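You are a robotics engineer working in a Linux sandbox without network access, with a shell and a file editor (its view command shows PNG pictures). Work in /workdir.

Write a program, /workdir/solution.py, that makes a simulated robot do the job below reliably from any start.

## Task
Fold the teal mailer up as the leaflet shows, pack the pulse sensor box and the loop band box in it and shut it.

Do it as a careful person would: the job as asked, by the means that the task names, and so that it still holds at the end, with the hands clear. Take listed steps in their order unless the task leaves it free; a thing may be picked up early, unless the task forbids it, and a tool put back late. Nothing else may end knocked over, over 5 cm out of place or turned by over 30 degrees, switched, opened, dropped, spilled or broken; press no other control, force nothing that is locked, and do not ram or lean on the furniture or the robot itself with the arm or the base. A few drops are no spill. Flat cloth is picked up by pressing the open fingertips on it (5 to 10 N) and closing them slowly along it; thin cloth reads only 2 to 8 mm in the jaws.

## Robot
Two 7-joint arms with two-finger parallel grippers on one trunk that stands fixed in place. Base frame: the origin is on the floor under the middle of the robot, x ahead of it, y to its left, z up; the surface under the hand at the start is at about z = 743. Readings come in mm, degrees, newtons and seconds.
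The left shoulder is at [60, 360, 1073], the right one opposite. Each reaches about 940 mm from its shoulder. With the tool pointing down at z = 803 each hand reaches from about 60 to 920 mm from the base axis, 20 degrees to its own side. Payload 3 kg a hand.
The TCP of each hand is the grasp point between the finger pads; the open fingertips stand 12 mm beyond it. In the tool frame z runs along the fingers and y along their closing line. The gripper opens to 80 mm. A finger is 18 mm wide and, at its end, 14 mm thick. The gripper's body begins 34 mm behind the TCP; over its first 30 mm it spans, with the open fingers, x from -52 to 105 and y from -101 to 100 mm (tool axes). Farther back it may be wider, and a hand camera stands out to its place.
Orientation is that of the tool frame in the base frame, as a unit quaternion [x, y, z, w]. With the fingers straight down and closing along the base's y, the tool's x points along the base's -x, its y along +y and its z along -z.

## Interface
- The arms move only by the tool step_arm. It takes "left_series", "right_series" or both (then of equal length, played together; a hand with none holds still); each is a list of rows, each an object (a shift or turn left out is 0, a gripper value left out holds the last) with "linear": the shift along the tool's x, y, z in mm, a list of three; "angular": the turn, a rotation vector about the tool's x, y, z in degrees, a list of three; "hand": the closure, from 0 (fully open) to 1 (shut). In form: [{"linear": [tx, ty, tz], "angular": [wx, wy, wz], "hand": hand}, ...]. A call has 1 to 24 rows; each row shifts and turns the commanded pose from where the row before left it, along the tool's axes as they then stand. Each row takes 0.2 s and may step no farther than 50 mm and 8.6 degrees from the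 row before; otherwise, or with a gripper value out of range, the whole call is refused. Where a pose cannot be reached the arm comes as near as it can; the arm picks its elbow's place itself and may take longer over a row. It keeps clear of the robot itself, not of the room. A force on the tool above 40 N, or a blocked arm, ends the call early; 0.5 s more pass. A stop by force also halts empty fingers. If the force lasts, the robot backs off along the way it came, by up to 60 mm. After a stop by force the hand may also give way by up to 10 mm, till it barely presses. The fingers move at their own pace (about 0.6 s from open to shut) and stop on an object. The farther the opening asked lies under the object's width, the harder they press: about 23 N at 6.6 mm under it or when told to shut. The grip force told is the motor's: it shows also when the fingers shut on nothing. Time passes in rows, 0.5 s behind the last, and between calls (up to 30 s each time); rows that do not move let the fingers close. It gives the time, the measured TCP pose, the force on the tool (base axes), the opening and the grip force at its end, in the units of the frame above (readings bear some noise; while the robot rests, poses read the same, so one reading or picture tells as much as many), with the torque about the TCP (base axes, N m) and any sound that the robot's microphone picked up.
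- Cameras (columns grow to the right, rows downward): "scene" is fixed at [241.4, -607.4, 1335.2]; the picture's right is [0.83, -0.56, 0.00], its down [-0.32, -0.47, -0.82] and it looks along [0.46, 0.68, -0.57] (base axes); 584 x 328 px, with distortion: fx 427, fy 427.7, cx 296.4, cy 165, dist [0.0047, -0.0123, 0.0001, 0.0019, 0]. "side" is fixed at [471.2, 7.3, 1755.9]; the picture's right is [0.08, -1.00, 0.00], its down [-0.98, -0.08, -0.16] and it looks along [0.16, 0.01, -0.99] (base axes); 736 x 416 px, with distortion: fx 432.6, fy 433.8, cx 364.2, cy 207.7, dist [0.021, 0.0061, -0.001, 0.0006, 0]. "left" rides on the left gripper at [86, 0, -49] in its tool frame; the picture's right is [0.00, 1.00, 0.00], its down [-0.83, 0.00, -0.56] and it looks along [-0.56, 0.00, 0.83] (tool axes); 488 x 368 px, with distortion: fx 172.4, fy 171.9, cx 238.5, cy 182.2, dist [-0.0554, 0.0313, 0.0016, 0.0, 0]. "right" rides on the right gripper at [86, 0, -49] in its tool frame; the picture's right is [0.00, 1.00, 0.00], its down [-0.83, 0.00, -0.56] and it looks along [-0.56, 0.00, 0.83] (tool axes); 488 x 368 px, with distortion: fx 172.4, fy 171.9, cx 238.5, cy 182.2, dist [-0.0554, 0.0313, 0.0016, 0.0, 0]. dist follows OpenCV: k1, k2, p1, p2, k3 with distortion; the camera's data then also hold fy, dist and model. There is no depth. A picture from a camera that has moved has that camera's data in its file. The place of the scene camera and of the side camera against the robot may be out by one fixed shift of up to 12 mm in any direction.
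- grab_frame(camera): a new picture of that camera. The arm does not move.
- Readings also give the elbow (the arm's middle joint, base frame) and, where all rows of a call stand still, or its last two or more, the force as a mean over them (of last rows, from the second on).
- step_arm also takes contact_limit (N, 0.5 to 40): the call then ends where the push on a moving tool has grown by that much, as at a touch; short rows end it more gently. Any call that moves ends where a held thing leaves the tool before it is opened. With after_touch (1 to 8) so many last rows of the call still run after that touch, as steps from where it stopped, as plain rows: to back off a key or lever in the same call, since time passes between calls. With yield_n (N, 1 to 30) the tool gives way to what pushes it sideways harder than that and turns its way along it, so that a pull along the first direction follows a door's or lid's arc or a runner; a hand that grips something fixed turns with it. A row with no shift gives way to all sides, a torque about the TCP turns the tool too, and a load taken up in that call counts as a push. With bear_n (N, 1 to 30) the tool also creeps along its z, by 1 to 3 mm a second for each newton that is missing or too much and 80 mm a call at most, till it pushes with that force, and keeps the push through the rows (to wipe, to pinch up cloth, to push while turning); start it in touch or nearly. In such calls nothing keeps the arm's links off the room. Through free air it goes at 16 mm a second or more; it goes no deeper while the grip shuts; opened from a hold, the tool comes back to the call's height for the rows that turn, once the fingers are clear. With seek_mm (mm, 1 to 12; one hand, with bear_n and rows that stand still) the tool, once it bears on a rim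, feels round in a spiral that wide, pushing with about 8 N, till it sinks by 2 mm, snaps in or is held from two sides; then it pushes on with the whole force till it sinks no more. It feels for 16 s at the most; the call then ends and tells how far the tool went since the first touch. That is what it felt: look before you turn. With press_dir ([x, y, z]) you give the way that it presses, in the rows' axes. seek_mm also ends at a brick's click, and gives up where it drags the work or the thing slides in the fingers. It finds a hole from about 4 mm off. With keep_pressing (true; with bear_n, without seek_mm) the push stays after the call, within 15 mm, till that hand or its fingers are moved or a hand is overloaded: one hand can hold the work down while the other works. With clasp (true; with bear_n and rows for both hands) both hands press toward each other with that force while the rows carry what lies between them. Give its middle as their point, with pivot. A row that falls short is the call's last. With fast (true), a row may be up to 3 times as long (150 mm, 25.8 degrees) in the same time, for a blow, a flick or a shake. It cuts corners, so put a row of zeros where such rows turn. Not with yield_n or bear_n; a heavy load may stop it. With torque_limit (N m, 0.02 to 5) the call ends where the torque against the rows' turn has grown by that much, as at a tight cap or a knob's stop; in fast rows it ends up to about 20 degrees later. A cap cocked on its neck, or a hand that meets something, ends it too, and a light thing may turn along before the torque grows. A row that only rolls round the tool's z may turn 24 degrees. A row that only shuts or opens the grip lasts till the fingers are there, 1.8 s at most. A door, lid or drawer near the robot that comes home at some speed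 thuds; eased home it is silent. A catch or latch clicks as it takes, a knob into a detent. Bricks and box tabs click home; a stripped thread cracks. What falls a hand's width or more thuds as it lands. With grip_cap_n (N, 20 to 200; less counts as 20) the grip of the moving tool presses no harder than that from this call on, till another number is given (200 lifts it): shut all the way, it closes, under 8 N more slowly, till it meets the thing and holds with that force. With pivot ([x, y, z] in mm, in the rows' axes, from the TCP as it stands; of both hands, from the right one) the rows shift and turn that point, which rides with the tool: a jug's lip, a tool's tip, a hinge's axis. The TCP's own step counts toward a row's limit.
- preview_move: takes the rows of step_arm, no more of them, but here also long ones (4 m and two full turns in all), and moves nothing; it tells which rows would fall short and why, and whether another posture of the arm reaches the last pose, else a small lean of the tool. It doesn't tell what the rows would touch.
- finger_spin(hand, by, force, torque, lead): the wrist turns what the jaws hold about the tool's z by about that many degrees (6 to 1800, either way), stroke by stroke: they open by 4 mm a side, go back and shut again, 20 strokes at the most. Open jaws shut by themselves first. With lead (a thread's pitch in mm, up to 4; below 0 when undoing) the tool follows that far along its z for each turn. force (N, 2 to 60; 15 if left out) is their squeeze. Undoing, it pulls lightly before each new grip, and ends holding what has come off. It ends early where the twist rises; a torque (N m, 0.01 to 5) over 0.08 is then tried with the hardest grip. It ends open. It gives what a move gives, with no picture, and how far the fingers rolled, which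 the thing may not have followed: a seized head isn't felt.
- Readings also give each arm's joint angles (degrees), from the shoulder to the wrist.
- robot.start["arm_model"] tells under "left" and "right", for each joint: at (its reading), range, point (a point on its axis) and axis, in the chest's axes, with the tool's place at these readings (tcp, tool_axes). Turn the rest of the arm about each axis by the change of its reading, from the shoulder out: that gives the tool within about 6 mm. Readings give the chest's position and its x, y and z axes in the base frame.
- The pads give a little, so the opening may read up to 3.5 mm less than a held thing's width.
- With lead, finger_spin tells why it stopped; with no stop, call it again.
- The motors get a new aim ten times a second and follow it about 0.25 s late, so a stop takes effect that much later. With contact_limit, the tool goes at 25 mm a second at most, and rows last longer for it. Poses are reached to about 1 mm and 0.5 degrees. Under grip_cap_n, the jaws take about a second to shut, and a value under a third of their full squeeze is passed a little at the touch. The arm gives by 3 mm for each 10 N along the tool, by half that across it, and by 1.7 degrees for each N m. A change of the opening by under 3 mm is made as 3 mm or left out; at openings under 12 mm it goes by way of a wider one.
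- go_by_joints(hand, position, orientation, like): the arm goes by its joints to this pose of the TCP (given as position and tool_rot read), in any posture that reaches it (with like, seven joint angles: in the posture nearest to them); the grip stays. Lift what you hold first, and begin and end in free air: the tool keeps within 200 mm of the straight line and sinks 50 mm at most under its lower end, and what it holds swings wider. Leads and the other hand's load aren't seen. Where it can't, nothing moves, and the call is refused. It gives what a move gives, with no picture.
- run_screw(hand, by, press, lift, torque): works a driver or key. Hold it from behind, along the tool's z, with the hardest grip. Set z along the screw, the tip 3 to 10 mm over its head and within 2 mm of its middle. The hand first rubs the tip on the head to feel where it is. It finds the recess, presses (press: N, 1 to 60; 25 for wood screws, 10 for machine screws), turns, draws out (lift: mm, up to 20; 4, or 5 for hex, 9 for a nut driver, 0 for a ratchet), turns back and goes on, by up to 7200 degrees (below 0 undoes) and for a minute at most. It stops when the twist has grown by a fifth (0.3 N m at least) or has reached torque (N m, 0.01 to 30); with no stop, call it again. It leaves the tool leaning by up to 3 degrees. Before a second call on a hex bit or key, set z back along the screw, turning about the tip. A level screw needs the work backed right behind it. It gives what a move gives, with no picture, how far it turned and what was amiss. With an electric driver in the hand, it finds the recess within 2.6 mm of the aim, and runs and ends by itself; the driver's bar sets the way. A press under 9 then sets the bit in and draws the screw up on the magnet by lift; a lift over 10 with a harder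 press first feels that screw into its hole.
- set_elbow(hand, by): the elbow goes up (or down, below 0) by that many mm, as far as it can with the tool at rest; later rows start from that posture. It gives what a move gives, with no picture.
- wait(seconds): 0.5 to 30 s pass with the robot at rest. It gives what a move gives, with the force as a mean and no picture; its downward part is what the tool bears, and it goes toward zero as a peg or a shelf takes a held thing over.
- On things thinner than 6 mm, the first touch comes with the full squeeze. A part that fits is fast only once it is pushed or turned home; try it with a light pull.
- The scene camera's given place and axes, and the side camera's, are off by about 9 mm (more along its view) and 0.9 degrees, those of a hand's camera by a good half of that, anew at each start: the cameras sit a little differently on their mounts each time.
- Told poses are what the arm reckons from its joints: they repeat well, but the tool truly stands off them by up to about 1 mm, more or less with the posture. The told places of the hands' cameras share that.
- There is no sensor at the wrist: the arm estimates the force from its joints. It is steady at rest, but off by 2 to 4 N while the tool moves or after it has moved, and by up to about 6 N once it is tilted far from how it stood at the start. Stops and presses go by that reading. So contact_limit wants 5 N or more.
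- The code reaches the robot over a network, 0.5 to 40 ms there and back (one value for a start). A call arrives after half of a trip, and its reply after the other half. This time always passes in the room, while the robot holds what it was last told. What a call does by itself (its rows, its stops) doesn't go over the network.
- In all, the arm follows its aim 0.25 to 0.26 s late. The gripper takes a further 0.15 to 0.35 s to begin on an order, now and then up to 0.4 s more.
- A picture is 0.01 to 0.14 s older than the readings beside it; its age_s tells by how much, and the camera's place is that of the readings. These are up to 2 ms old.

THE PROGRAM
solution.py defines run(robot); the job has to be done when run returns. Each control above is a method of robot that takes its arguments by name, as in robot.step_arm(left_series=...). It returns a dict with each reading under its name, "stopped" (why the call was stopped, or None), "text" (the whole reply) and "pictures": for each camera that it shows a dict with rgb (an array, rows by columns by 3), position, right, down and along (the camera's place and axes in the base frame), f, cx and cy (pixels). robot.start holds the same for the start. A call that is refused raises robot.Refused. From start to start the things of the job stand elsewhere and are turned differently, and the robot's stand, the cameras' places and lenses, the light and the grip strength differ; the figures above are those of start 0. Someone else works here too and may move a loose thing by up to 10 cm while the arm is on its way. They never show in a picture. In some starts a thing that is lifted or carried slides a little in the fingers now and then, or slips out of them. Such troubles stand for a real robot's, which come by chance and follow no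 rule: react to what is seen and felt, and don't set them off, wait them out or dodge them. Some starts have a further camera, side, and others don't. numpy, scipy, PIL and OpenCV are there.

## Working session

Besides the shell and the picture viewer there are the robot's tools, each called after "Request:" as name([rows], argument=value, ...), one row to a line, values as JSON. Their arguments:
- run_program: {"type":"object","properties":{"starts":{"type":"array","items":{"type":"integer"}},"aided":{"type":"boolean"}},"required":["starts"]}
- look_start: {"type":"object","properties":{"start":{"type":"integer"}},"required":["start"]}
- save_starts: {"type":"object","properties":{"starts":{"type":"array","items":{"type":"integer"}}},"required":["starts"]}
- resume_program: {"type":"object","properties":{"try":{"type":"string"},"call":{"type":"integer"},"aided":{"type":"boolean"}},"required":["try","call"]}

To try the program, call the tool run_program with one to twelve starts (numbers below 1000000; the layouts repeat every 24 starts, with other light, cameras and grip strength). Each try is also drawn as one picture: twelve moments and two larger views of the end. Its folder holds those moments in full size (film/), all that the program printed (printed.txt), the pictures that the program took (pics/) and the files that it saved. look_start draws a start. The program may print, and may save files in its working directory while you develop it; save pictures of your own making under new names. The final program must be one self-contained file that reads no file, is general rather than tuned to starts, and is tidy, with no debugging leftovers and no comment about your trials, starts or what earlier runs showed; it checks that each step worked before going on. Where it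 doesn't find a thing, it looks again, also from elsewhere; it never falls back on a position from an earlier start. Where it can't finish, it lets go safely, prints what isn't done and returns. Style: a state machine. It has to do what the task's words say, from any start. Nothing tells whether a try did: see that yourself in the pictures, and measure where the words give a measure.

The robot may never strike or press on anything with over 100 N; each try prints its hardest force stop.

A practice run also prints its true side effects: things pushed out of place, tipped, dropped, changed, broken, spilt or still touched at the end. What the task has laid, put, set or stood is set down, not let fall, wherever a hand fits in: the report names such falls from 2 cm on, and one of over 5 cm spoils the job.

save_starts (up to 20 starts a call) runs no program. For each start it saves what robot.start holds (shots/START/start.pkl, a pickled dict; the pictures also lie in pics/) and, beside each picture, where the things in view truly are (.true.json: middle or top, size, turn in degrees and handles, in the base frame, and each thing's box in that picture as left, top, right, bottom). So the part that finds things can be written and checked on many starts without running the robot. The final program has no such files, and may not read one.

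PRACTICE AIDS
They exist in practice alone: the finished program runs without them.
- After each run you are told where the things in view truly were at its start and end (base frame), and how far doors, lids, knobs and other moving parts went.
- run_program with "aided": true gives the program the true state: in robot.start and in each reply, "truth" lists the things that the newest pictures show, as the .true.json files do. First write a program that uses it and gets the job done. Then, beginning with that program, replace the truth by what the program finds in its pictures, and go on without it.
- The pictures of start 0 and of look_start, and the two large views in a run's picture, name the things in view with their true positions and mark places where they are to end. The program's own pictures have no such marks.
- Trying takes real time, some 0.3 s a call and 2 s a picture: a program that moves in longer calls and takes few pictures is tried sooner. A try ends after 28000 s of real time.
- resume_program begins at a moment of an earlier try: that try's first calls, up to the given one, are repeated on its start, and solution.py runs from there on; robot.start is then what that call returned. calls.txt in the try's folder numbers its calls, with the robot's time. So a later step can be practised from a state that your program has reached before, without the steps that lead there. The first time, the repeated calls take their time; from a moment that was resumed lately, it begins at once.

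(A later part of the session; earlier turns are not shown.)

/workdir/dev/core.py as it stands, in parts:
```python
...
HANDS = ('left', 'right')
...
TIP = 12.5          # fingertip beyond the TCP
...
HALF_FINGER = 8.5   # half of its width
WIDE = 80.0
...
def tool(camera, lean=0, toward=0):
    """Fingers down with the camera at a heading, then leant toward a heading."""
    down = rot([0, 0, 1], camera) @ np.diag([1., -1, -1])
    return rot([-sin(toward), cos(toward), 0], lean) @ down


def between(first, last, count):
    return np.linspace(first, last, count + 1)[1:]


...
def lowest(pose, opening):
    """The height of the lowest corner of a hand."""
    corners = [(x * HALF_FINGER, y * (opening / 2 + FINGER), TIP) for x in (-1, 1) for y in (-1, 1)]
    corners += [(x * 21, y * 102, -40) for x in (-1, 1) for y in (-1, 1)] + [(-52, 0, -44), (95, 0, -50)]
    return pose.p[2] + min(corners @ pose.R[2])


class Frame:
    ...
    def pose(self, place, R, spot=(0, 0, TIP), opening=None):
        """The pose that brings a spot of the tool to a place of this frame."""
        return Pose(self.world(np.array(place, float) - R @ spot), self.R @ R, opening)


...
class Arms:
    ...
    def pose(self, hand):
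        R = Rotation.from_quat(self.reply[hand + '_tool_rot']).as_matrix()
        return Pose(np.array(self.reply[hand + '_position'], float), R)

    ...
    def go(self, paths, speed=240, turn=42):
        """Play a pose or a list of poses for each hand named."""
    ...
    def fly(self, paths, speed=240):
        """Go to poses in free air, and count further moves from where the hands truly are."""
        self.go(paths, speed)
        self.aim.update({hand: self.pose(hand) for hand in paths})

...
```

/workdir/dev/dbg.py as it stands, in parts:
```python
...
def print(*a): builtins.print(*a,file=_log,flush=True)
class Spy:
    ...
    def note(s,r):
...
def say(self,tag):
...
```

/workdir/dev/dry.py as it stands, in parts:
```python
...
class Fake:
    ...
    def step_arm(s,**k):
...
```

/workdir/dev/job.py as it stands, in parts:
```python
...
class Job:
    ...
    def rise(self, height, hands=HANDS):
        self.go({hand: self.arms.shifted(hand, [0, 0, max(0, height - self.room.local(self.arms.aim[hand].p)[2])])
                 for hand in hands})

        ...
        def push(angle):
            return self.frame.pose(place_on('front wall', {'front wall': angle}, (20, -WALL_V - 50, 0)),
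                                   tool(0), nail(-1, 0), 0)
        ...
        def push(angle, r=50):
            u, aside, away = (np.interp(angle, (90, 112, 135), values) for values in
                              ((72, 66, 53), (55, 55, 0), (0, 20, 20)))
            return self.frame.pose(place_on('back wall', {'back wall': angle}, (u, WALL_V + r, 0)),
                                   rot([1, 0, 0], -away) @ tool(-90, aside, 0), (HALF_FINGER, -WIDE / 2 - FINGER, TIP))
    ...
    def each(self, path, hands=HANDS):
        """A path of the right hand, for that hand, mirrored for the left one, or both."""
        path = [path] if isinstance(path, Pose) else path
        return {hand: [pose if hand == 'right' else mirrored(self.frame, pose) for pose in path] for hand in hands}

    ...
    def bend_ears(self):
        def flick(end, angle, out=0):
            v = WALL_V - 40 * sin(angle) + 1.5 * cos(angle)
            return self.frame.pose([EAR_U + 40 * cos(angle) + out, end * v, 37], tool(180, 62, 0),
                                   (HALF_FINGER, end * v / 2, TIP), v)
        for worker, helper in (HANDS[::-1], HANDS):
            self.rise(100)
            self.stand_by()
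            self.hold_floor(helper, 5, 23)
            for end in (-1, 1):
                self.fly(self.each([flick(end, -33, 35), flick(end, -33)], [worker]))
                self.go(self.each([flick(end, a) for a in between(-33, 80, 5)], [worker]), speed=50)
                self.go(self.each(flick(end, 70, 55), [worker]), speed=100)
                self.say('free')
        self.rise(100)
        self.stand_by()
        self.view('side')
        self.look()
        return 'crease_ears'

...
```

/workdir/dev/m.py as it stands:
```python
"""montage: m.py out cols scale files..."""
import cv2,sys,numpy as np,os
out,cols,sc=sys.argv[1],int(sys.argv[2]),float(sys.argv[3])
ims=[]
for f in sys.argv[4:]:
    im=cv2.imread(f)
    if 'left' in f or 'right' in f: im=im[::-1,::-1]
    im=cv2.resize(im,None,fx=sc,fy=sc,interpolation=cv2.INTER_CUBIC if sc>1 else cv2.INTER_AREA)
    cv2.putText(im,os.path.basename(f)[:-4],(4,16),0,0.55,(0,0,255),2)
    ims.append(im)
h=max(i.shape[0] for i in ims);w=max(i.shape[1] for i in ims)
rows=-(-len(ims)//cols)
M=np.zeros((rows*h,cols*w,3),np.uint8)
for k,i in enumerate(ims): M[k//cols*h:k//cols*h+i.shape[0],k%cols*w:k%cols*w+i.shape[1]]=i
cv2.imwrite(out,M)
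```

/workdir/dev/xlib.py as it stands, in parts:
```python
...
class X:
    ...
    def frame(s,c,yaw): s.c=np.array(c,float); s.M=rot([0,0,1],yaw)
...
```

View /workdir/view/a.png

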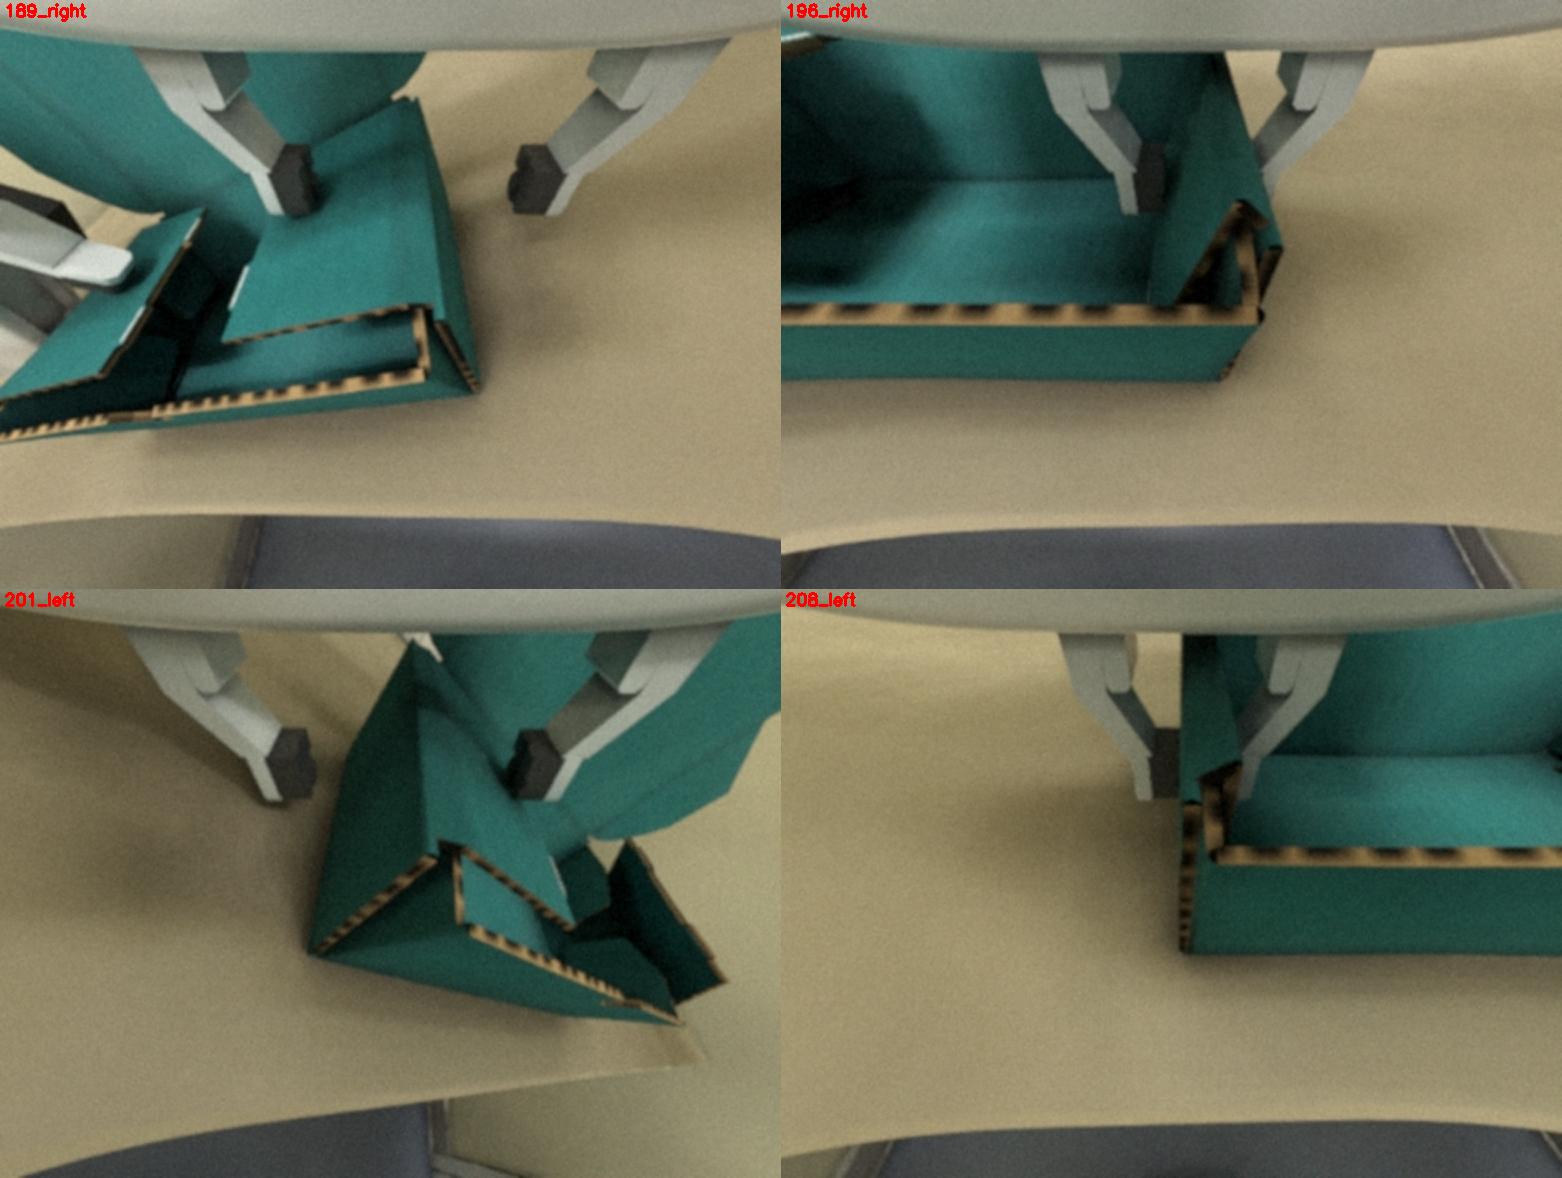

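```bash
cd /workdir
dev/rep job.py <<'E'
        self.go({'right': [push(a) for a in between(135, 149, 2)]}, speed=12)
        self.say('pressed')
=====
        self.go({'right': [push(a) for a in between(135, 149, 2)]}, speed=12)
        for a in (153, 157, 161):
            self.go({'right': push(a)}, speed=1.5)
            self.say('pressed')
#####
(HALF_FINGER, end * v / 2, TIP), v)
=====
(HALF_FINGER, end * min(v, WIDE) / 2, TIP), min(v, WIDE))
#####
[flick(end, -33, 35), flick(end, -33)]
=====
[flick(end, -55, 45), flick(end, -55)]
#####
between(-33, 80, 5)
=====
between(-55, 80, 6)
E
dev/mk 040_start0 crease_front; python3 dev/dry.py 2>/dev/null | cut -c1-200 | head -30
```

```text
resume 040_start0 call 57
hold_flap go({'left': press(-depth)}, speed=8)   | lfinger-li:-3
crease_front go({'right': [push(a) for a in np.linspace(50, 135   | rfinger-F:-5
crease_back go({'right': [behind_lid(a) for a in np.linspace(2   | rfinger-T:-7
bend_ears fly(each([flick(end, -55, 45), flick(end, -55)], [   | rfinger-rf:-3
bend_ears go(each([flick(end, a) for a in between(-55, 80, 6   | rfinger-rf:-6
bend_ears fly(each([flick(end, -55, 45), flick(end, -55)], [   | rfinger-rb:-1
bend_ears go(each([flick(end, a) for a in between(-55, 80, 6   | rfinger-rb:0
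bend_ears fly(each([flick(end, -55, 45), flick(end, -55)], [   | lfinger-lf:-4
bend_ears go(each([flick(end, a) for a in between(-55, 80, 6   | lfinger-lf:-7
bend_ears fly(each([flick(end, -55, 45), flick(end, -55)], [   | lfinger-lb:-2
bend_ears go(each([flick(end, a) for a in between(-55, 80, 6   | lfinger-lb:0
crease_ears go(each([push(128, WIDE), push(128, 58), push(120,   | rbody-rf:2
crease_ears go(each(push(70, 36)), speed=25)   | rbody-rf:-4
crease_ears go(each([push(70, 24), push(78, 24), push(78, 13),   | rbody-rf:-4
overhang_sides go(behind(work_frame(10), 50, 0.3), speed=35)   | rfinger-ri:-1 lfinger-li:-1
overhang_sides go(behind(work_frame(10), 56, 6), speed=35)   | lfinger-li:2 rfinger-ri:2
raise_sides go(each(edge(0, 125)), speed=10)   | rfinger-ri:-1
raise_sides go(each([edge(3, 125), edge(7, 124.5)]), speed=8)   | rfinger-ri:-2
 [531. -67.] -88 | F46? B29?
122 == raise_sides t=191 at [531. -67.] -88 | F46? B29?
Trouble('the side walls stay flat')
```

Request:
resume_program(try="040_start0", call=57, aided=true)

```text
start 0: the program ran to its end; ended at 201 s after 30 calls; force stops 1, the hardest at 40 N; side effects: member box left side is still touched; member box right dust is still touched; picture: runs/051_start0/film.png
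truly, at the start (base frame, mm): teal mailer middle [568.0, 10.0, 745.0], turned -70.0 degrees; pulse sensor box middle [747.0, 370.0, 752.0], turned -172.0 degrees; teal mailer inside top [572.0, 12.0, 746.0], turned -70.0 degrees; loop band box middle [621.0, -292.0, 752.0], turned -76.0 degrees; teal mailer right front ear middle [527.0, -131.0, 745.0], turned to -0.0 degrees (shut 90.0, open 0.0); teal mailer right outer wall middle [611.0, -111.0, 745.0], turned to -0.0 degrees (shut 90.0, open 0.0); teal mailer right wall top middle [622.0, -143.0, 745.0], turned to 0.0 degrees (shut 90.0, open 0.0); teal mailer left inner wall middle [502.0, 195.0, 745.0], turned to 0.0 degrees (shut 90.0, open 0.0); teal mailer right inner wall middle [633.0, -174.0, 745.0], turned to 0.0 degrees (shut 90.0, open 0.0); teal mailer front wall middle [486.0, -18.0, 745.0], turned to 0.0 degrees (shut 90.0, open 0.0); teal mailer left wall top middle [514.0, 164.0, 745.0], turned to 0.0 degrees (shut 90.0, open 0.0); teal mailer left outer wall middle [525.0, 132.0, 745.0], turned to -0.0 degrees (shut 90.0, open 0.0); teal mailer left front ear middle [447.0, 95.0, 745.0], turned to -0.0 degrees (shut 90.0, open 0.0); teal mailer right back ear middle [689.0, -74.0, 745.0], turned to 0.0 degrees (shut 90.0, open 0.0); teal mailer left back ear middle [609.0, 152.0, 745.0], turned to 0.0 degrees (shut 90.0, open 0.0); teal mailer back wall middle [650.0, 40.0, 745.0], turned to -0.0 degrees (shut 90.0, open 0.0)
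truly, at the end (base frame, mm): teal mailer middle [551.0, -164.0, 745.0], turned -100.0 degrees; pulse sensor box middle [555.0, 421.0, 752.0], turned 180.0 degrees; teal mailer inside top [555.0, -165.0, 746.0], turned -100.0 degrees; loop band box middle [539.0, -467.0, 752.0], turned 0.0 degrees; teal mailer left front ear middle [502.0, -38.0, 774.0], turned to -30.4 degrees (shut 90.0, open 0.0); teal mailer left outer wall middle [573.0, -37.0, 745.0], turned to -0.0 degrees (shut 90.0, open 0.0); teal mailer right lid wing middle [584.0, -281.0, 862.0], turned to -0.0 degrees (shut 90.0, open 0.0); teal mailer left wall top middle [579.0, -4.0, 745.0], turned to 0.1 degrees (shut 90.0, open 0.0); teal mailer front wall middle [494.0, -154.0, 775.0], turned to 87.8 degrees (shut 90.0, open 0.0); teal mailer left back ear middle [637.0, -61.0, 774.0], turned to -27.4 degrees (shut 90.0, open 0.0); teal mailer right front ear middle [462.0, -267.0, 774.0], turned to -30.2 degrees (shut 90.0, open 0.0); teal mailer left inner wall middle [585.0, 29.0, 745.0], turned to 0.2 degrees (shut 90.0, open 0.0); teal mailer right outer wall middle [529.0, -291.0, 745.0], turned to 0.0 degrees (shut 90.0, open 0.0); teal mailer right wall top middle [523.0, -325.0, 745.0], turned to -0.0 degrees (shut 90.0, open 0.0); teal mailer right back ear middle [597.0, -291.0, 774.0], turned to -27.4 degrees (shut 90.0, open 0.0); teal mailer right inner wall middle [517.0, -358.0, 745.0], turned to 0.0 degrees (shut 90.0, open 0.0)
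truly, parts that move: teal mailer right front ear turns from 90 (shut) to 0 (open) degrees: -0 at the start, -55.3 to -0 on the way, -30.2 at the end; teal mailer right outer wall turns from 90 (shut) to 0 (open) degrees: -0 at the start, -0 to 0.1 on the way, 0 at the end; teal mailer right wall top turns from 90 (shut) to 0 (open) degrees: 0 at the start, 0 to 0 on the way, -0 at the end; teal mailer left inner wall turns from 90 (shut) to 0 (open) degrees: 0 at the start, 0 to 0.2 on the way, 0.2 at the end; teal mailer right inner wall turns from 90 (shut) to 0 (open) degrees: 0 at the start, 0 to 0 on the way, 0 at the end; teal mailer front wall turns from 90 (shut) to 0 (open) degrees: 0 at the start, 0 to 155.4 on the way, 87.8 at the end; teal mailer left wall top turns from 90 (shut) to 0 (open) degrees: 0 at the start, -0.2 to 0.1 on the way, 0.1 at the end; teal mailer left outer wall turns from 90 (shut) to 0 (open) degrees: -0 at the start, -0 to -0 on the way, -0 at the end
```

```bash
cd /workdir; dev/log | cut -c1-200
```

```text
# 051_start0
57 == crease_front t=92 at [531. -67.] -88 llag -0.8,1.4,4.9 | F46 B29
64 pressed llag -1.1,1.2,6.3 rlag -0.7,0.6,4.3 | moved 0,5,0 y1 t0 | F145 lf-17 rf-17
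65 pressed | moved 0,5,0 y1 t0 | F148 lf-26 rf-26
66 pressed rlag -0.8,0.5,5.7 | moved 0,5,0 y1 t0 | F151 lf-34 rf-34
67 held rlag -0.6,1.8,3.2 | moved 0,5,0 y1 t0 | F155 lf-55 rf-55
69 == crease_back t=138 at [536. -67.] -87 rlag 0.4,-1.4,-2.3 | F93 B29 lf-30 rf-30
71 over rlag -1.7,-0.6,-1.6 | moved 1,-1,0 y-1 t0 | B131 L7
72 slid rlag -2.1,1.8,0.2 | B133 L1
74 pressed rlag -1.9,3.8,5.2 | moved 1,-1,0 y-1 t0 | B145 lb-18 rb-18
75 pressed rlag -1.9,3.6,6.0 | moved 1,-1,0 y-1 t0 | B148 lb-27 rb-27
76 pressed rlag -2.1,4.2,7.7 | moved 1,-1,0 y-1 t0 | B150 lb-34 rb-34
77 held rlag -2.0,2.9,5.0 | moved 1,-1,0 y-1 t0 | F89 B154 L-5 lb-51 rb-51
81 == bend_ears t=191 at [535. -68.] -88 rlag -2.2,0.1,-1.1 | F88 B93 lf-30 lb-27 rf-30? rb-27
  ! 87 stops so far: 1, the hardest at 40 N | stopped in row 4 (right hand): the force on the tool passed its limit at 40 N (the readings are from after the stop); the commanded pose is now the measur
Trouble('a move ended early: stopped in row 4 (right hand): the force on the tool passed its limit at 40 N (the readings are from after the stop); the commanded pose is now the measured one')
87 ABORT | moved 96,13,0 y-12 t0 | 
[ 41.  43.   0. 105.  -0.  32.  67.] [-22.  14.  22. 140.  39.  40.   6.]
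```

```bash
cd /workdir; ls runs/051_start0/film runs/051_start0/pics; tail -8 runs/051_start0/calls.txt | cut -c1-150; python3 dev/m.py view/a.png 2 1 $(ls runs/051_start0/film/*.png | tail -4)
```

```text
runs/051_start0/film:
00_89s.png
01_95s.png
02_100s.png
03_108s.png
04_136s.png
05_148s.png
06_148s.png
07_158s.png
08_187s.png
09_191s.png
10_201s.png
11_201s.png

runs/051_start0/pics:
105_side.json
105_side.png
106_scene.json
106_scene.png
80 191.0 s grab_frame
81 191.1 s grab_frame
82 192.0 s step_arm
83 194.2 s step_arm
84 194.9 s step_arm
85 198.3 s step_arm
86 200.2 s step_arm
87 201.4 s step_arm
```

View /workdir/view/a.png

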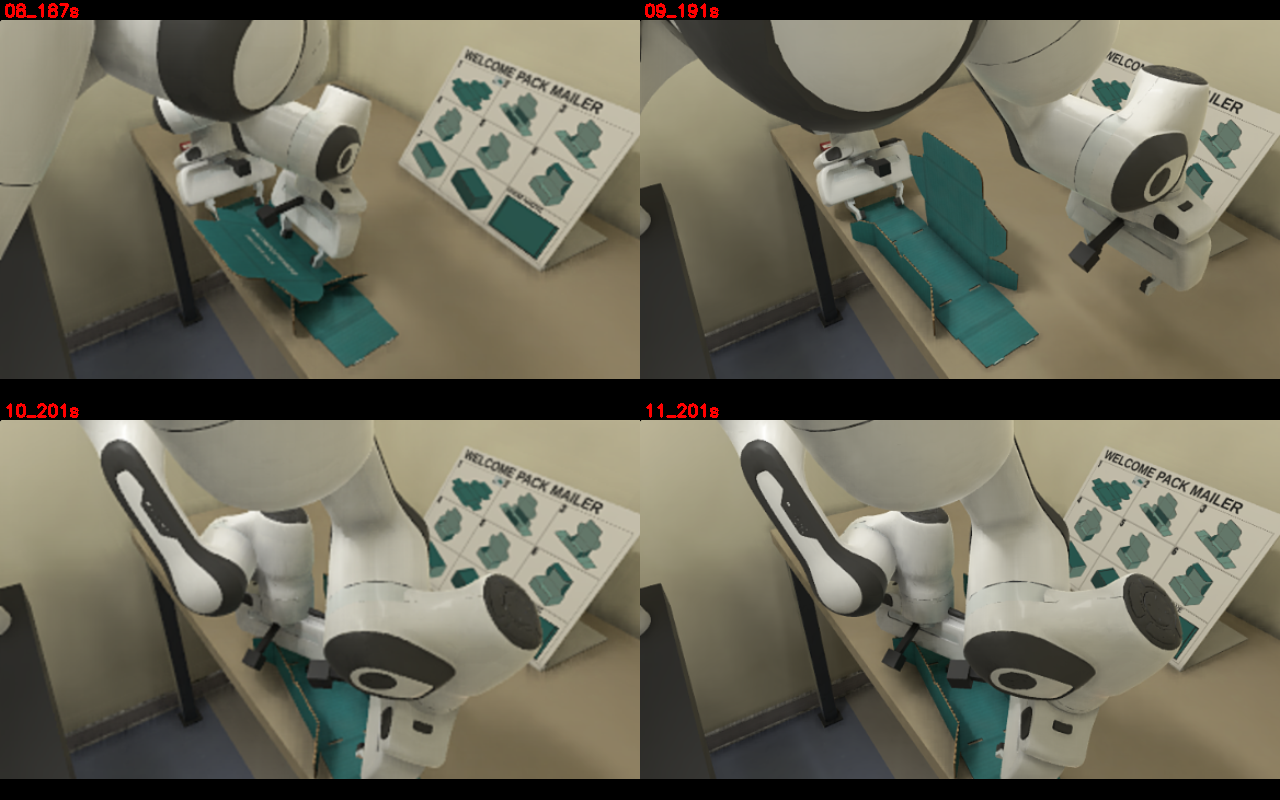

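```bash
cd /workdir; dev/rep job.py <<'E'
        def press(w, twist=0):
            return self.frame.pose([u, 0, w], tool(-90 - twist), opening=WIDE)
        self.rise(100, [hand])
        self.fly(self.each([press(85), press(9), press(8, twist)], [hand]))
=====
        def press(w, twist=0, v=0):
            return self.frame.pose([u, v, w], tool(-90 - twist), opening=WIDE)
        self.rise(100, [hand])
        self.fly(self.each([press(90, v=-40), press(75), press(9), press(8, twist)], [hand]))
#####
[250, -20, 120]
=====
[250, -40, 120]
E
dev/mk 051_start0 bend_ears
```

```text
resume 051_start0 call 81
```

Request:
resume_program(try="051_start0", call=81, aided=true)

```text
start 0: the program ran to its end; ended at 232 s after 21 calls; force stops 1, the hardest at 40 N; side effects: member box is still touched; member box left back ear is still touched; member box front is still touched; member box back is still touched; picture: runs/052_start0/film.png
truly, at the start (base frame, mm): teal mailer middle [568.0, 10.0, 745.0], turned -70.0 degrees; pulse sensor box middle [747.0, 370.0, 752.0], turned -172.0 degrees; teal mailer inside top [572.0, 12.0, 746.0], turned -70.0 degrees; loop band box middle [621.0, -292.0, 752.0], turned -76.0 degrees; teal mailer right front ear middle [527.0, -131.0, 745.0], turned to -0.0 degrees (shut 90.0, open 0.0); teal mailer right outer wall middle [611.0, -111.0, 745.0], turned to -0.0 degrees (shut 90.0, open 0.0); teal mailer right wall top middle [622.0, -143.0, 745.0], turned to 0.0 degrees (shut 90.0, open 0.0); teal mailer left inner wall middle [502.0, 195.0, 745.0], turned to 0.0 degrees (shut 90.0, open 0.0); teal mailer right inner wall middle [633.0, -174.0, 745.0], turned to 0.0 degrees (shut 90.0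, open 0.0); teal mailer front wall middle [486.0, -18.0, 745.0], turned to 0.0 degrees (shut 90.0, open 0.0); teal mailer left wall top middle [514.0, 164.0, 745.0], turned to 0.0 degrees (shut 90.0, open 0.0); teal mailer left outer wall middle [525.0, 132.0, 745.0], turned to -0.0 degrees (shut 90.0, open 0.0); teal mailer left front ear middle [447.0, 95.0, 745.0], turned to -0.0 degrees (shut 90.0, open 0.0); teal mailer right back ear middle [689.0, -74.0, 745.0], turned to 0.0 degrees (shut 90.0, open 0.0); teal mailer left back ear middle [609.0, 152.0, 745.0], turned to 0.0 degrees (shut 90.0, open 0.0); teal mailer back wall middle [650.0, 40.0, 745.0], turned to -0.0 degrees (shut 90.0, open 0.0)
truly, at the end (base frame, mm): teal mailer middle [534.0, -78.0, 745.0], turned -84.0 degrees; pulse sensor box middle [555.0, 421.0, 752.0], turned 180.0 degrees; teal mailer inside top [538.0, -77.0, 747.0], turned -84.0 degrees; loop band box middle [539.0, -467.0, 752.0], turned 0.0 degrees; teal mailer left back ear middle [570.0, 44.0, 775.0], turned to 26.6 degrees (shut 90.0, open 0.0); teal mailer left wall top middle [517.0, 84.0, 745.0], turned to -0.2 degrees (shut 90.0, open 0.0); teal mailer left outer wall middle [520.0, 51.0, 745.0], turned to 0.0 degrees (shut 90.0, open 0.0); teal mailer back wall middle [593.0, -71.0, 775.0], turned to 83.3 degrees (shut 90.0, open 0.0); teal mailer front wall middle [476.0, -84.0, 775.0], turned to 87.2 degrees (shut 90.0, open 0.0); teal mailer left inner wall middle [513.0, 118.0, 745.0], turned to 0.2 degrees (shut 90.0, open 0.0); teal mailer left front ear middle [477.0, 33.0, 775.0], turned to 31.2 degrees (shut 90.0, open 0.0); teal mailer left lid wing middle [591.0, 39.0, 861.0], turned to 1.4 degrees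 (shut 90.0, open 0.0); teal mailer lid middle [603.0, -70.0, 860.0], turned to 0.3 degrees (shut 90.0, open 0.0); teal mailer right back ear middle [591.0, -187.0, 776.0], turned to 36.1 degrees (shut 90.0, open 0.0); teal mailer right front ear middle [503.0, -196.0, 775.0], turned to 37.0 degrees (shut 90.0, open 0.0); teal mailer right outer wall middle [547.0, -206.0, 745.0], turned to 0.0 degrees (shut 90.0, open 0.0)
truly, parts that move: teal mailer right front ear turns from 90 (shut) to 0 (open) degrees: -0 at the start, -55.3 to 79.1 on the way, 37 at the end; teal mailer right outer wall turns from 90 (shut) to 0 (open) degrees: -0 at the start, -0 to 0.1 on the way, 0 at the end; teal mailer right wall top turns from 90 (shut) to 0 (open) degrees: 0 at the start, 0 to 0 on the way, -0 at the end; teal mailer left inner wall turns from 90 (shut) to 0 (open) degrees: 0 at the start, 0 to 0.2 on the way, 0.2 at the end; teal mailer right inner wall turns from 90 (shut) to 0 (open) degrees: 0 at the start, 0 to 0 on the way, 0 at the end; teal mailer front wall turns from 90 (shut) to 0 (open) degrees: 0 at the start, 0 to 155.4 on the way, 87.2 at the end; teal mailer left wall top turns from 90 (shut) to 0 (open) degrees: 0 at the start, -0.2 to 0.1 on the way, -0.2 at the end; teal mailer left outer wall turns from 90 (shut) to 0 (open) degrees: -0 at the start, -0 to 0.1 on the way, 0 at the end
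```

```bash
cd /workdir; dev/log | cut -c1-200
```

```text
# 052_start0
81 == bend_ears t=191 at [535. -68.] -88 llag -0.8,1.4,6.3 rlag -1.0,0.0,-1.1 | F88 B93 lf-30 lb-27 rf-30? rb-27
89 free llag 0.7,0.8,4.5 | moved -1,0,0 y1 t0 | F92 B89 rf37
92 free rlag -0.8,-0.6,1.1 | moved -4,0,0 y1 t0 | F90 rb36
100 free rlag -0.7,0.4,4.5 | moved -3,2,0 y0 t0 | lf42
  ! 102 stops so far: 1, the hardest at 40 N | stopped in row 7 (right hand): the force on the tool passed its limit at 40 N (the readings are from after the stop); the commanded pose is now the measu
Trouble('a move ended early: stopped in row 7 (right hand): the force on the tool passed its limit at 40 N (the readings are from after the stop); the commanded pose is now the measured one')
102 ABORT | moved 9,-1,0 y4 t0 | F87 B83 lf31 lb27
[ -2.  39.  21. 122.  90.  46.  23.] [ 18.  35.  11. 123. -16.  23.  63.]
```

```bash
cd /workdir; sed -i 's/self.hold_floor(helper, 5, 23)/self.hold_floor(helper, 5, 26.5)/' dev/job.py; dev/mk 051_start0 bend_ears
```

```text
resume 051_start0 call 81
```

Request:
resume_program(try="051_start0", call=81, aided=true)

```text
start 0: the program ran to its end; ended at 233 s after 20 calls; force stops 1, the hardest at 46 N; side effects: none; picture: runs/053_start0/film.png
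truly, at the start (base frame, mm): teal mailer middle [568.0, 10.0, 745.0], turned -70.0 degrees; pulse sensor box middle [747.0, 370.0, 752.0], turned -172.0 degrees; teal mailer inside top [572.0, 12.0, 746.0], turned -70.0 degrees; loop band box middle [621.0, -292.0, 752.0], turned -76.0 degrees; teal mailer right front ear middle [527.0, -131.0, 745.0], turned to -0.0 degrees (shut 90.0, open 0.0); teal mailer right outer wall middle [611.0, -111.0, 745.0], turned to -0.0 degrees (shut 90.0, open 0.0); teal mailer right wall top middle [622.0, -143.0, 745.0], turned to 0.0 degrees (shut 90.0, open 0.0); teal mailer left inner wall middle [502.0, 195.0, 745.0], turned to 0.0 degrees (shut 90.0, open 0.0); teal mailer right inner wall middle [633.0, -174.0, 745.0], turned to 0.0 degrees (shut 90.0, open 0.0); teal mailer front wall middle [486.0, -18.0, 745.0], turned to 0.0 degrees (shut 90.0, open 0.0); teal mailer left wall top middle [514.0, 164.0, 745.0], turned to 0.0 degrees (shut 90.0, open 0.0); teal mailer left outer wall middle [525.0, 132.0, 745.0], turned to -0.0 degrees (shut 90.0, open 0.0); teal mailer left front ear middle [447.0, 95.0, 745.0], turned to -0.0 degrees (shut 90.0, open 0.0); teal mailer right back ear middle [689.0, -74.0, 745.0], turned to 0.0 degrees (shut 90.0, open 0.0); teal mailer left back ear middle [609.0, 152.0, 745.0], turned to 0.0 degrees (shut 90.0, open 0.0); teal mailer back wall middle [650.0, 40.0, 745.0], turned to -0.0 degrees (shut 90.0, open 0.0)
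truly, at the end (base frame, mm): teal mailer middle [535.0, -81.0, 745.0], turned -92.0 degrees; pulse sensor box middle [555.0, 421.0, 752.0], turned 180.0 degrees; teal mailer inside top [539.0, -81.0, 746.0], turned -92.0 degrees; teal mailer left wall top middle [541.0, 82.0, 745.0], turned to -0.2 degrees (shut 90.0, open 0.0); teal mailer back wall middle [593.0, -83.0, 776.0], turned to 87.4 degrees (shut 90.0, open 0.0); teal mailer left inner wall middle [542.0, 115.0, 745.0], turned to 0.2 degrees (shut 90.0, open 0.0); teal mailer left back ear middle [609.0, 33.0, 774.0], turned to -27.9 degrees (shut 90.0, open 0.0); teal mailer front wall middle [475.0, -79.0, 775.0], turned to 83.4 degrees (shut 90.0, open 0.0); teal mailer left outer wall middle [540.0, 48.0, 745.0], turned to 0.3 degrees (shut 90.0, open 0.0); teal mailer left front ear middle [495.0, 35.0, 776.0], turned to 39.6 degrees (shut 90.0, open 0.0); teal mailer left lid wing middle [600.0, 26.0, 861.0], turned to 0.0 degrees (shut 90.0, open 0.0); teal mailer lid middle [596.0, -83.0, 861.0], turned to 0.2 degrees (shut 90.0, open 0.0); teal mailer right back ear middle [573.0, -197.0, 775.0], turned to 36.9 degrees (shut 90.0, open 0.0); teal mailer right front ear middle [486.0, -194.0, 776.0], turned to 37.8 degrees (shut 90.0, open 0.0); teal mailer right outer wall middle [530.0, -210.0, 745.0], turned to 0.0 degrees (shut 90.0, open 0.0); teal mailer right lid wing middle [592.0, -193.0, 861.0], turned to 0.0 degrees (shut 90.0, open 0.0)
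truly, parts that move: teal mailer right front ear turns from 90 (shut) to 0 (open) degrees: -0 at the start, -30.2 to 79.9 on the way, 37.8 at the end; teal mailer right outer wall turns from 90 (shut) to 0 (open) degrees: -0 at the start, -0 to -0 on the way, 0 at the end; teal mailer right wall top turns from 90 (shut) to 0 (open) degrees: 0 at the start, 0 to 0 on the way, -0 at the end; teal mailer left inner wall turns from 90 (shut) to 0 (open) degrees: 0 at the start, 0 to 0.2 on the way, 0.2 at the end; teal mailer right inner wall turns from 90 (shut) to 0 (open) degrees: 0 at the start, 0 to 0 on the way, 0 at the end; teal mailer front wall turns from 90 (shut) to 0 (open) degrees: 0 at the start, 0 to 88.5 on the way, 83.4 at the end; teal mailer left wall top turns from 90 (shut) to 0 (open) degrees: 0 at the start, -0.2 to 0 on the way, -0.2 at the end; teal mailer left outer wall turns from 90 (shut) to 0 (open) degrees: -0 at the start, -0 to 0.3 on the way, 0.3 at the end
```

```bash
cd /workdir; dev/log | cut -c1-200
```

```text
# 053_start0
81 == bend_ears t=191 at [535. -68.] -88 llag -0.8,1.4,6.3 rlag -1.0,0.0,-1.1 | F88 B93 lf-30 lb-27 rf-30? rb-27
89 free llag 0.5,0.5,4.9 rlag -0.2,0.7,0.2 | moved -1,1,0 y1 t0 | B87 rf38
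92 free rlag -1.1,0.2,-0.8 | moved -1,1,0 y1 t0 | F83 B89 rb37
100 free rlag -1.0,0.5,4.6 | moved -1,2,0 y1 t0 | B87 lf40
  ! 101 stops so far: 1, the hardest at 46 N | stopped in row 3 (right hand): the force on the tool passed its limit at 46 N (the readings are from after the stop); the commanded pose is now the measu
Trouble('a move ended early: stopped in row 3 (right hand): the force on the tool passed its limit at 46 N (the readings are from after the stop); the commanded pose is now the measured one')
101 ABORT | moved 13,-0,0 y-4 t0 | 
[ -1.  41.  17. 117.  86.  49.  27.] [ 20.  35.  10. 123. -15.  23.  66.]
```

```bash
cd /workdir; grep -h "passed its limit" runs/*/log.txt | grep -v Trouble | wc -l; for f in $(grep -l "passed its limit" runs/*/log.txt); do echo $f; grep -B1 "! .*passed its limit" $f | cut -c1-130; done; python3 dev/m.py view/a.png 2 1 $(ls runs/053_start0/film/*.png | tail -4)
```

```text
39
runs/009_start11/log.txt
5s | [550.0, 40.0, 733.0] -90.0 0 
  ! the left forearm leant on something, up to 17 N | stops so far: 1, the hardest at 59 N | stopped in row 8 (right hand): the fo
--
0.0 19.5
  ! right hand out of reach, approached as far as the arm can: row 3 (row 3: the arm would meet the robot's body; short by 10.0 mm
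--
[0.17, 0.51, -0.22]
  ! stops so far: 3, the hardest at 59 N | stopped in row 1 (right hand): the force on the tool passed its limit at 49 N (the read
--
5s | [556.0, 45.0, 733.0] -90.0 0 
  ! the left forearm leant on something, up to 28 N | stops so far: 4, the hardest at 59 N | stopped in row 7 (right hand): the fo
runs/010_start11/log.txt
5s | [547.0, 42.0, 733.0] -90.0 0 front wall=26
  ! stops so far: 1, the hardest at 46 N | stopped in row 1 (right hand): the force on the tool passed its limit at 46 N (the read
runs/014_start11/log.txt
free r [  0.2 -94.8  48.7] F[ 1.6  1.4 -4.6] | [561.0, 41.0, 733.0] -91.0 0 front wall=53
  ! stops so far: 1, the hardest at 40 N | stopped in row 15 (right hand): the force on the tool passed its limit at 40 N (the rea
runs/015_start11/log.txt
free l [-61.5 -80.   63.5] F[1.6 0.6 1. ] | [608.0, 27.0, 733.0] -103.0 0 left front ear=-11 right front ear=-11 front wall=88
  ! stops so far: 1, the hardest at 45 N | stopped in row 14 (left hand): the force on the tool passed its limit at 45 N (the read
runs/018_start35/log.txt
free l [-81.4   4.7  17.6] F[-2.8  2.6 19.5] | [571.0, 65.0, 735.0] -61.0 0 front wall=57 left front ear=-1 left back ear=1 left l
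  ! stops so far: 1, the hardest at 40 N | stopped in row 8 (left hand): the force on the tool passed its limit at 40 N (the readi
runs/019_start35/log.txt
left 0.7999999999999545 6.5
  ! stops so far: 1, the hardest at 40 N | stopped in row 4 (right hand): the force on the tool passed its limit at 40 N (the read
runs/028_start0/log.txt
28 pressed llag 0.2,-0.1,5.3 rlag 0.5,-0.9,5.1 | 
  ! 29 stops so far: 1, the hardest at 40 N | stopped in row 6 (left hand): the force on the tool passed its limit at 40 N (the re
runs/029_start0/log.txt
38 0 120 [-0.2, -5.2, 15.9] [-2.0, -7.6, 14.4] llag 2.5,-0.4,5.5 rlag 4.7,0.2,5.0 | moved 7,-1,0 y-1 t0 | 
  ! 39 stops so far: 1, the hardest at 40 N | stopped in row 2 (left hand): the force on the tool passed its limit at 40 N (the re
runs/032_start0/log.txt
58 carry (10, 221) | moved -0,-3,0 y-1 t0 | B4 L6
  ! 59 stops so far: 1, the hardest at 40 N | stopped in row 8 (left hand): the force on the tool passed its limit at 40 N (the re
runs/033_start0/log.txt
25 == arrange t=31 at [568.  10.] -70 | 
  ! 31 stops so far: 1, the hardest at 40 N | stopped in row 5 (left hand): the force on the tool passed its limit at 40 N (the re
--
  ! 43 stops so far: 1, the hardest at 40 N
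  ! 44 stops so far: 2, the hardest at 40 N | stopped in row 3 (left hand): the force on the tool passed its limit at 40 N (the re
--
  ! 48 stops so far: 2, the hardest at 40 N
  ! 49 stops so far: 3, the hardest at 40 N | stopped in row 3 (left hand): the force on the tool passed its limit at 40 N (the re
--
  ! 53 stops so far: 3, the hardest at 40 N
  ! 54 stops so far: 4, the hardest at 40 N | stopped in row 5 (left hand): the force on the tool passed its limit at 40 N (the re
--
  ! 59 stops so far: 4, the hardest at 40 N
  ! 60 stops so far: 5, the hardest at 40 N | stopped in row 5 (right hand): the force on the tool passed its limit at 40 N (the r
--
  ! 68 stops so far: 5, the hardest at 40 N
  ! 69 stops so far: 6, the hardest at 40 N | stopped in row 5 (right hand): the force on the tool passed its limit at 40 N (the r
--
  ! 74 stops so far: 6, the hardest at 40 N
  ! 75 stops so far: 7, the hardest at 40 N | stopped in row 4 (left hand): the force on the tool passed its limit at 40 N (the re
--
  ! 79 stops so far: 7, the hardest at 40 N
  ! 80 stops so far: 8, the hardest at 40 N | stopped in row 3 (left hand): the force on the tool passed its limit at 40 N (the re
--
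  ! 90 stops so far: 8, the hardest at 40 N
  ! 91 stops so far: 9, the hardest at 40 N | stopped in row 3 (left hand): the force on the tool passed its limit at 40 N (the re
--
  ! 98 stops so far: 9, the hardest at 40 N
  ! 99 stops so far: 10, the hardest at 40 N | stopped in row 4 (right hand): the force on the tool passed its limit at 40 N (the 
--
  ! 109 stops so far: 10, the hardest at 40 N
  ! 110 stops so far: 11, the hardest at 40 N | stopped in row 3 (right hand): the force on the tool passed its limit at 40 N (the
--
  ! 115 stops so far: 11, the hardest at 40 N
  ! 116 stops so far: 12, the hardest at 40 N | stopped in row 3 (left hand): the force on the tool passed its limit at 40 N (the 
--
  ! 124 stops so far: 12, the hardest at 40 N
  ! 125 stops so far: 13, the hardest at 40 N | stopped in row 5 (left hand): the force on the tool passed its limit at 40 N (the 
--
  ! 129 stops so far: 13, the hardest at 40 N
  ! 130 stops so far: 14, the hardest at 40 N | stopped in row 5 (left hand): the force on the tool passed its limit at 40 N (the 
--
  ! 144 stops so far: 14, the hardest at 40 N
  ! 145 stops so far: 15, the hardest at 40 N | stopped in row 5 (left hand): the force on the tool passed its limit at 40 N (the 
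--
  ! 148 stops so far: 15, the hardest at 40 N
  ! 149 stops so far: 16, the hardest at 40 N | stopped in row 4 (right hand): the force on the tool passed its limit at 40 N (the
--
  ! 161 stops so far: 16, the hardest at 40 N
  ! 162 stops so far: 17, the hardest at 40 N | stopped in row 3 (right hand): the force on the tool passed its limit at 40 N (the
--
  ! 166 stops so far: 17, the hardest at 40 N
  ! 167 stops so far: 18, the hardest at 40 N | stopped in row 3 (right hand): the force on the tool passed its limit at 40 N (the
--
  ! 171 stops so far: 18, the hardest at 40 N
  ! 172 stops so far: 19, the hardest at 44 N | stopped in row 3 (right hand): the force on the tool passed its limit at 44 N (the
--
  ! 176 stops so far: 19, the hardest at 44 N
  ! 177 stops so far: 20, the hardest at 44 N | stopped in row 3 (right hand): the force on the tool passed its limit at 40 N (the
runs/034_start0/log.txt
53 == raise_back t=109 at [540. -68.] -87 llag 0.0,2.0,7.2 | F94 lf-35 rf-35
  ! 55 stops so far: 1, the hardest at 48 N | stopped in row 12 (left hand): the force on the tool passed its limit at 48 N (the r
runs/042_start0/log.txt
87 free rlag -0.2,0.4,1.4 | moved -1,4,0 y2 t0 | rf43
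  ! 89 stops so far: 1, the hardest at 40 N | stopped in row 2 (left hand): the force on the tool passed its limit at 40 N (the re
runs/047_start0/log.txt
130 == raise_sides t=280 at [470. -72.] -90 | F78 B75 lf78 lb78 rf84 rb83
  ! 131 stops so far: 1, the hardest at 151 N | stopped in row 5 (left hand): the force on the tool passed its limit at 151 N (the
runs/049_start0/log.txt
124 == overhang_sides t=274 at [537. -49.] -89 | F77 B78 lf98 lb75 rf78 rb63
  ! 127 stops so far: 1, the hardest at 47 N | stopped in row 5 (right hand): the force on the tool passed its limit at 47 N (the 
runs/051_start0/log.txt
81 == bend_ears t=191 at [535. -68.] -88 rlag -2.2,0.1,-1.1 | F88 B93 lf-30 lb-27 rf-30? rb-27
  ! 87 stops so far: 1, the hardest at 40 N | stopped in row 4 (right hand): the force on the tool passed its limit at 40 N (the r
runs/052_start0/log.txt
100 free rlag -0.7,0.4,4.5 | moved -3,2,0 y0 t0 | lf42
  ! 102 stops so far: 1, the hardest at 40 N | stopped in row 7 (right hand): the force on the tool passed its limit at 40 N (the 
runs/053_start0/log.txt
100 free rlag -1.0,0.5,4.6 | moved -1,2,0 y1 t0 | B87 lf40
  ! 101 stops so far: 1, the hardest at 46 N | stopped in row 3 (right hand): the force on the tool passed its limit at 46 N (the 
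```

View /workdir/view/a.png

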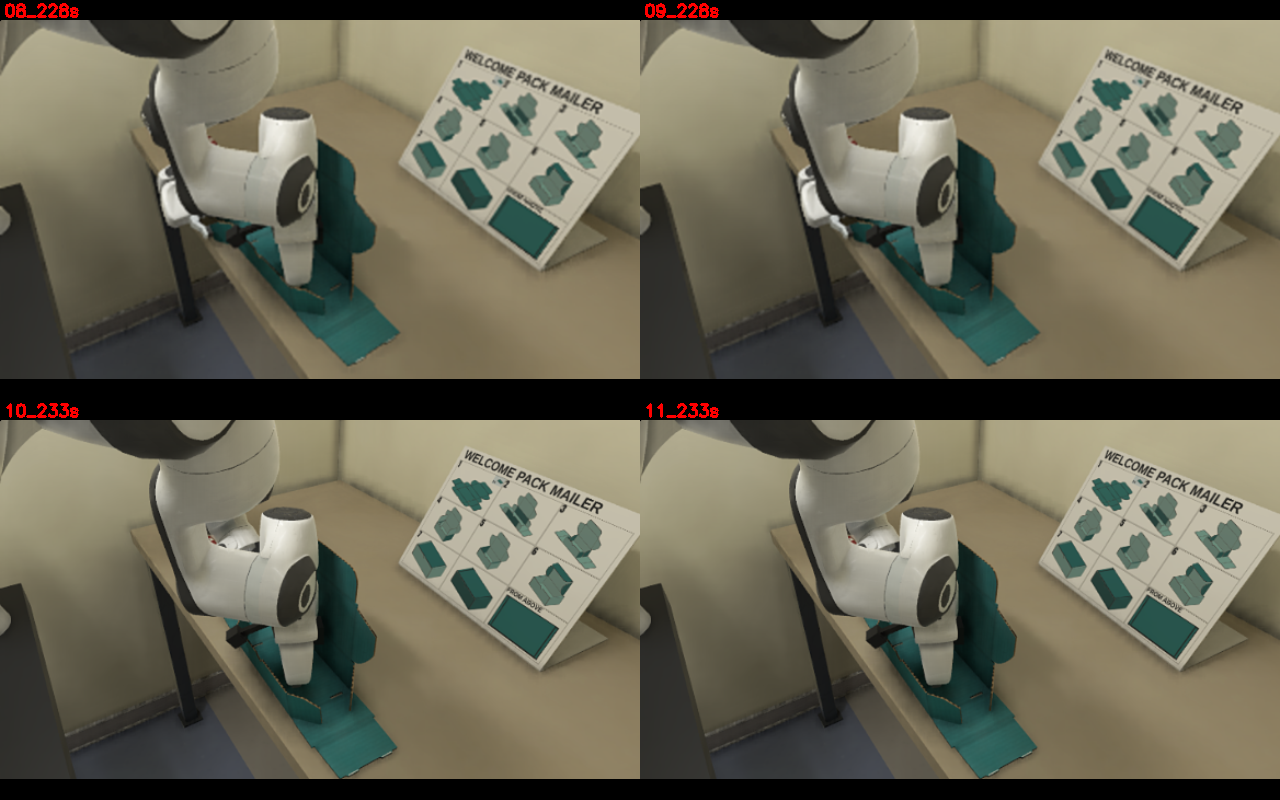

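```bash
cd /workdir; cat > dev/e3.py <<'E'
def bend_ears(self):
    A=self.arms; A.aim={h:A.pose(h) for h in HANDS}
    r=self.robot.r
    def trial(tag,press,n=14):
        stops=0; F=[]
        for k in range(n):
            rep=r.step_arm(left_series=[{'linear':[0,0,0]}]*24)
            F.append(round(rep['right_force'][2]))
            if rep['stopped']:
                stops+=1; F[-1]='X'+re.search(r'at (\d+) N',rep['stopped'])[1]
                A.reply=rep; self.robot.note(rep); A.aim={h:A.pose(h) for h in HANDS}; self.look(); press()
        print(tag,stops,*F)
    def mk(lean,toward,w,op=WIDE,tw=26):
        def press():
            R=tool(-90-tw,lean,toward)
            P=self.frame.pose([5,0,0],R,opening=op); dz=self.frame.origin[2]-lowest(P,op)
            f=lambda w:self.frame.pose([5,0,w+dz],R,opening=op)
            try:
                self.fly({'right':[f(12)]*4}); self.go({'right':f(w)},speed=8)
            except Trouble as e: print('press stop')
        return press
    trial('asis',mk(0,0,-1.5),8)
    for a in ((0,0,-4),(6,-116,-4),(8,-70,-4,0,0)):
        mk(*a)(); trial(a,mk(*a))
Job.bend_ears=bend_ears
E
dev/mk e3.py 053_start0 bend_ears
```

```text
resume 053_start0 call 81
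```

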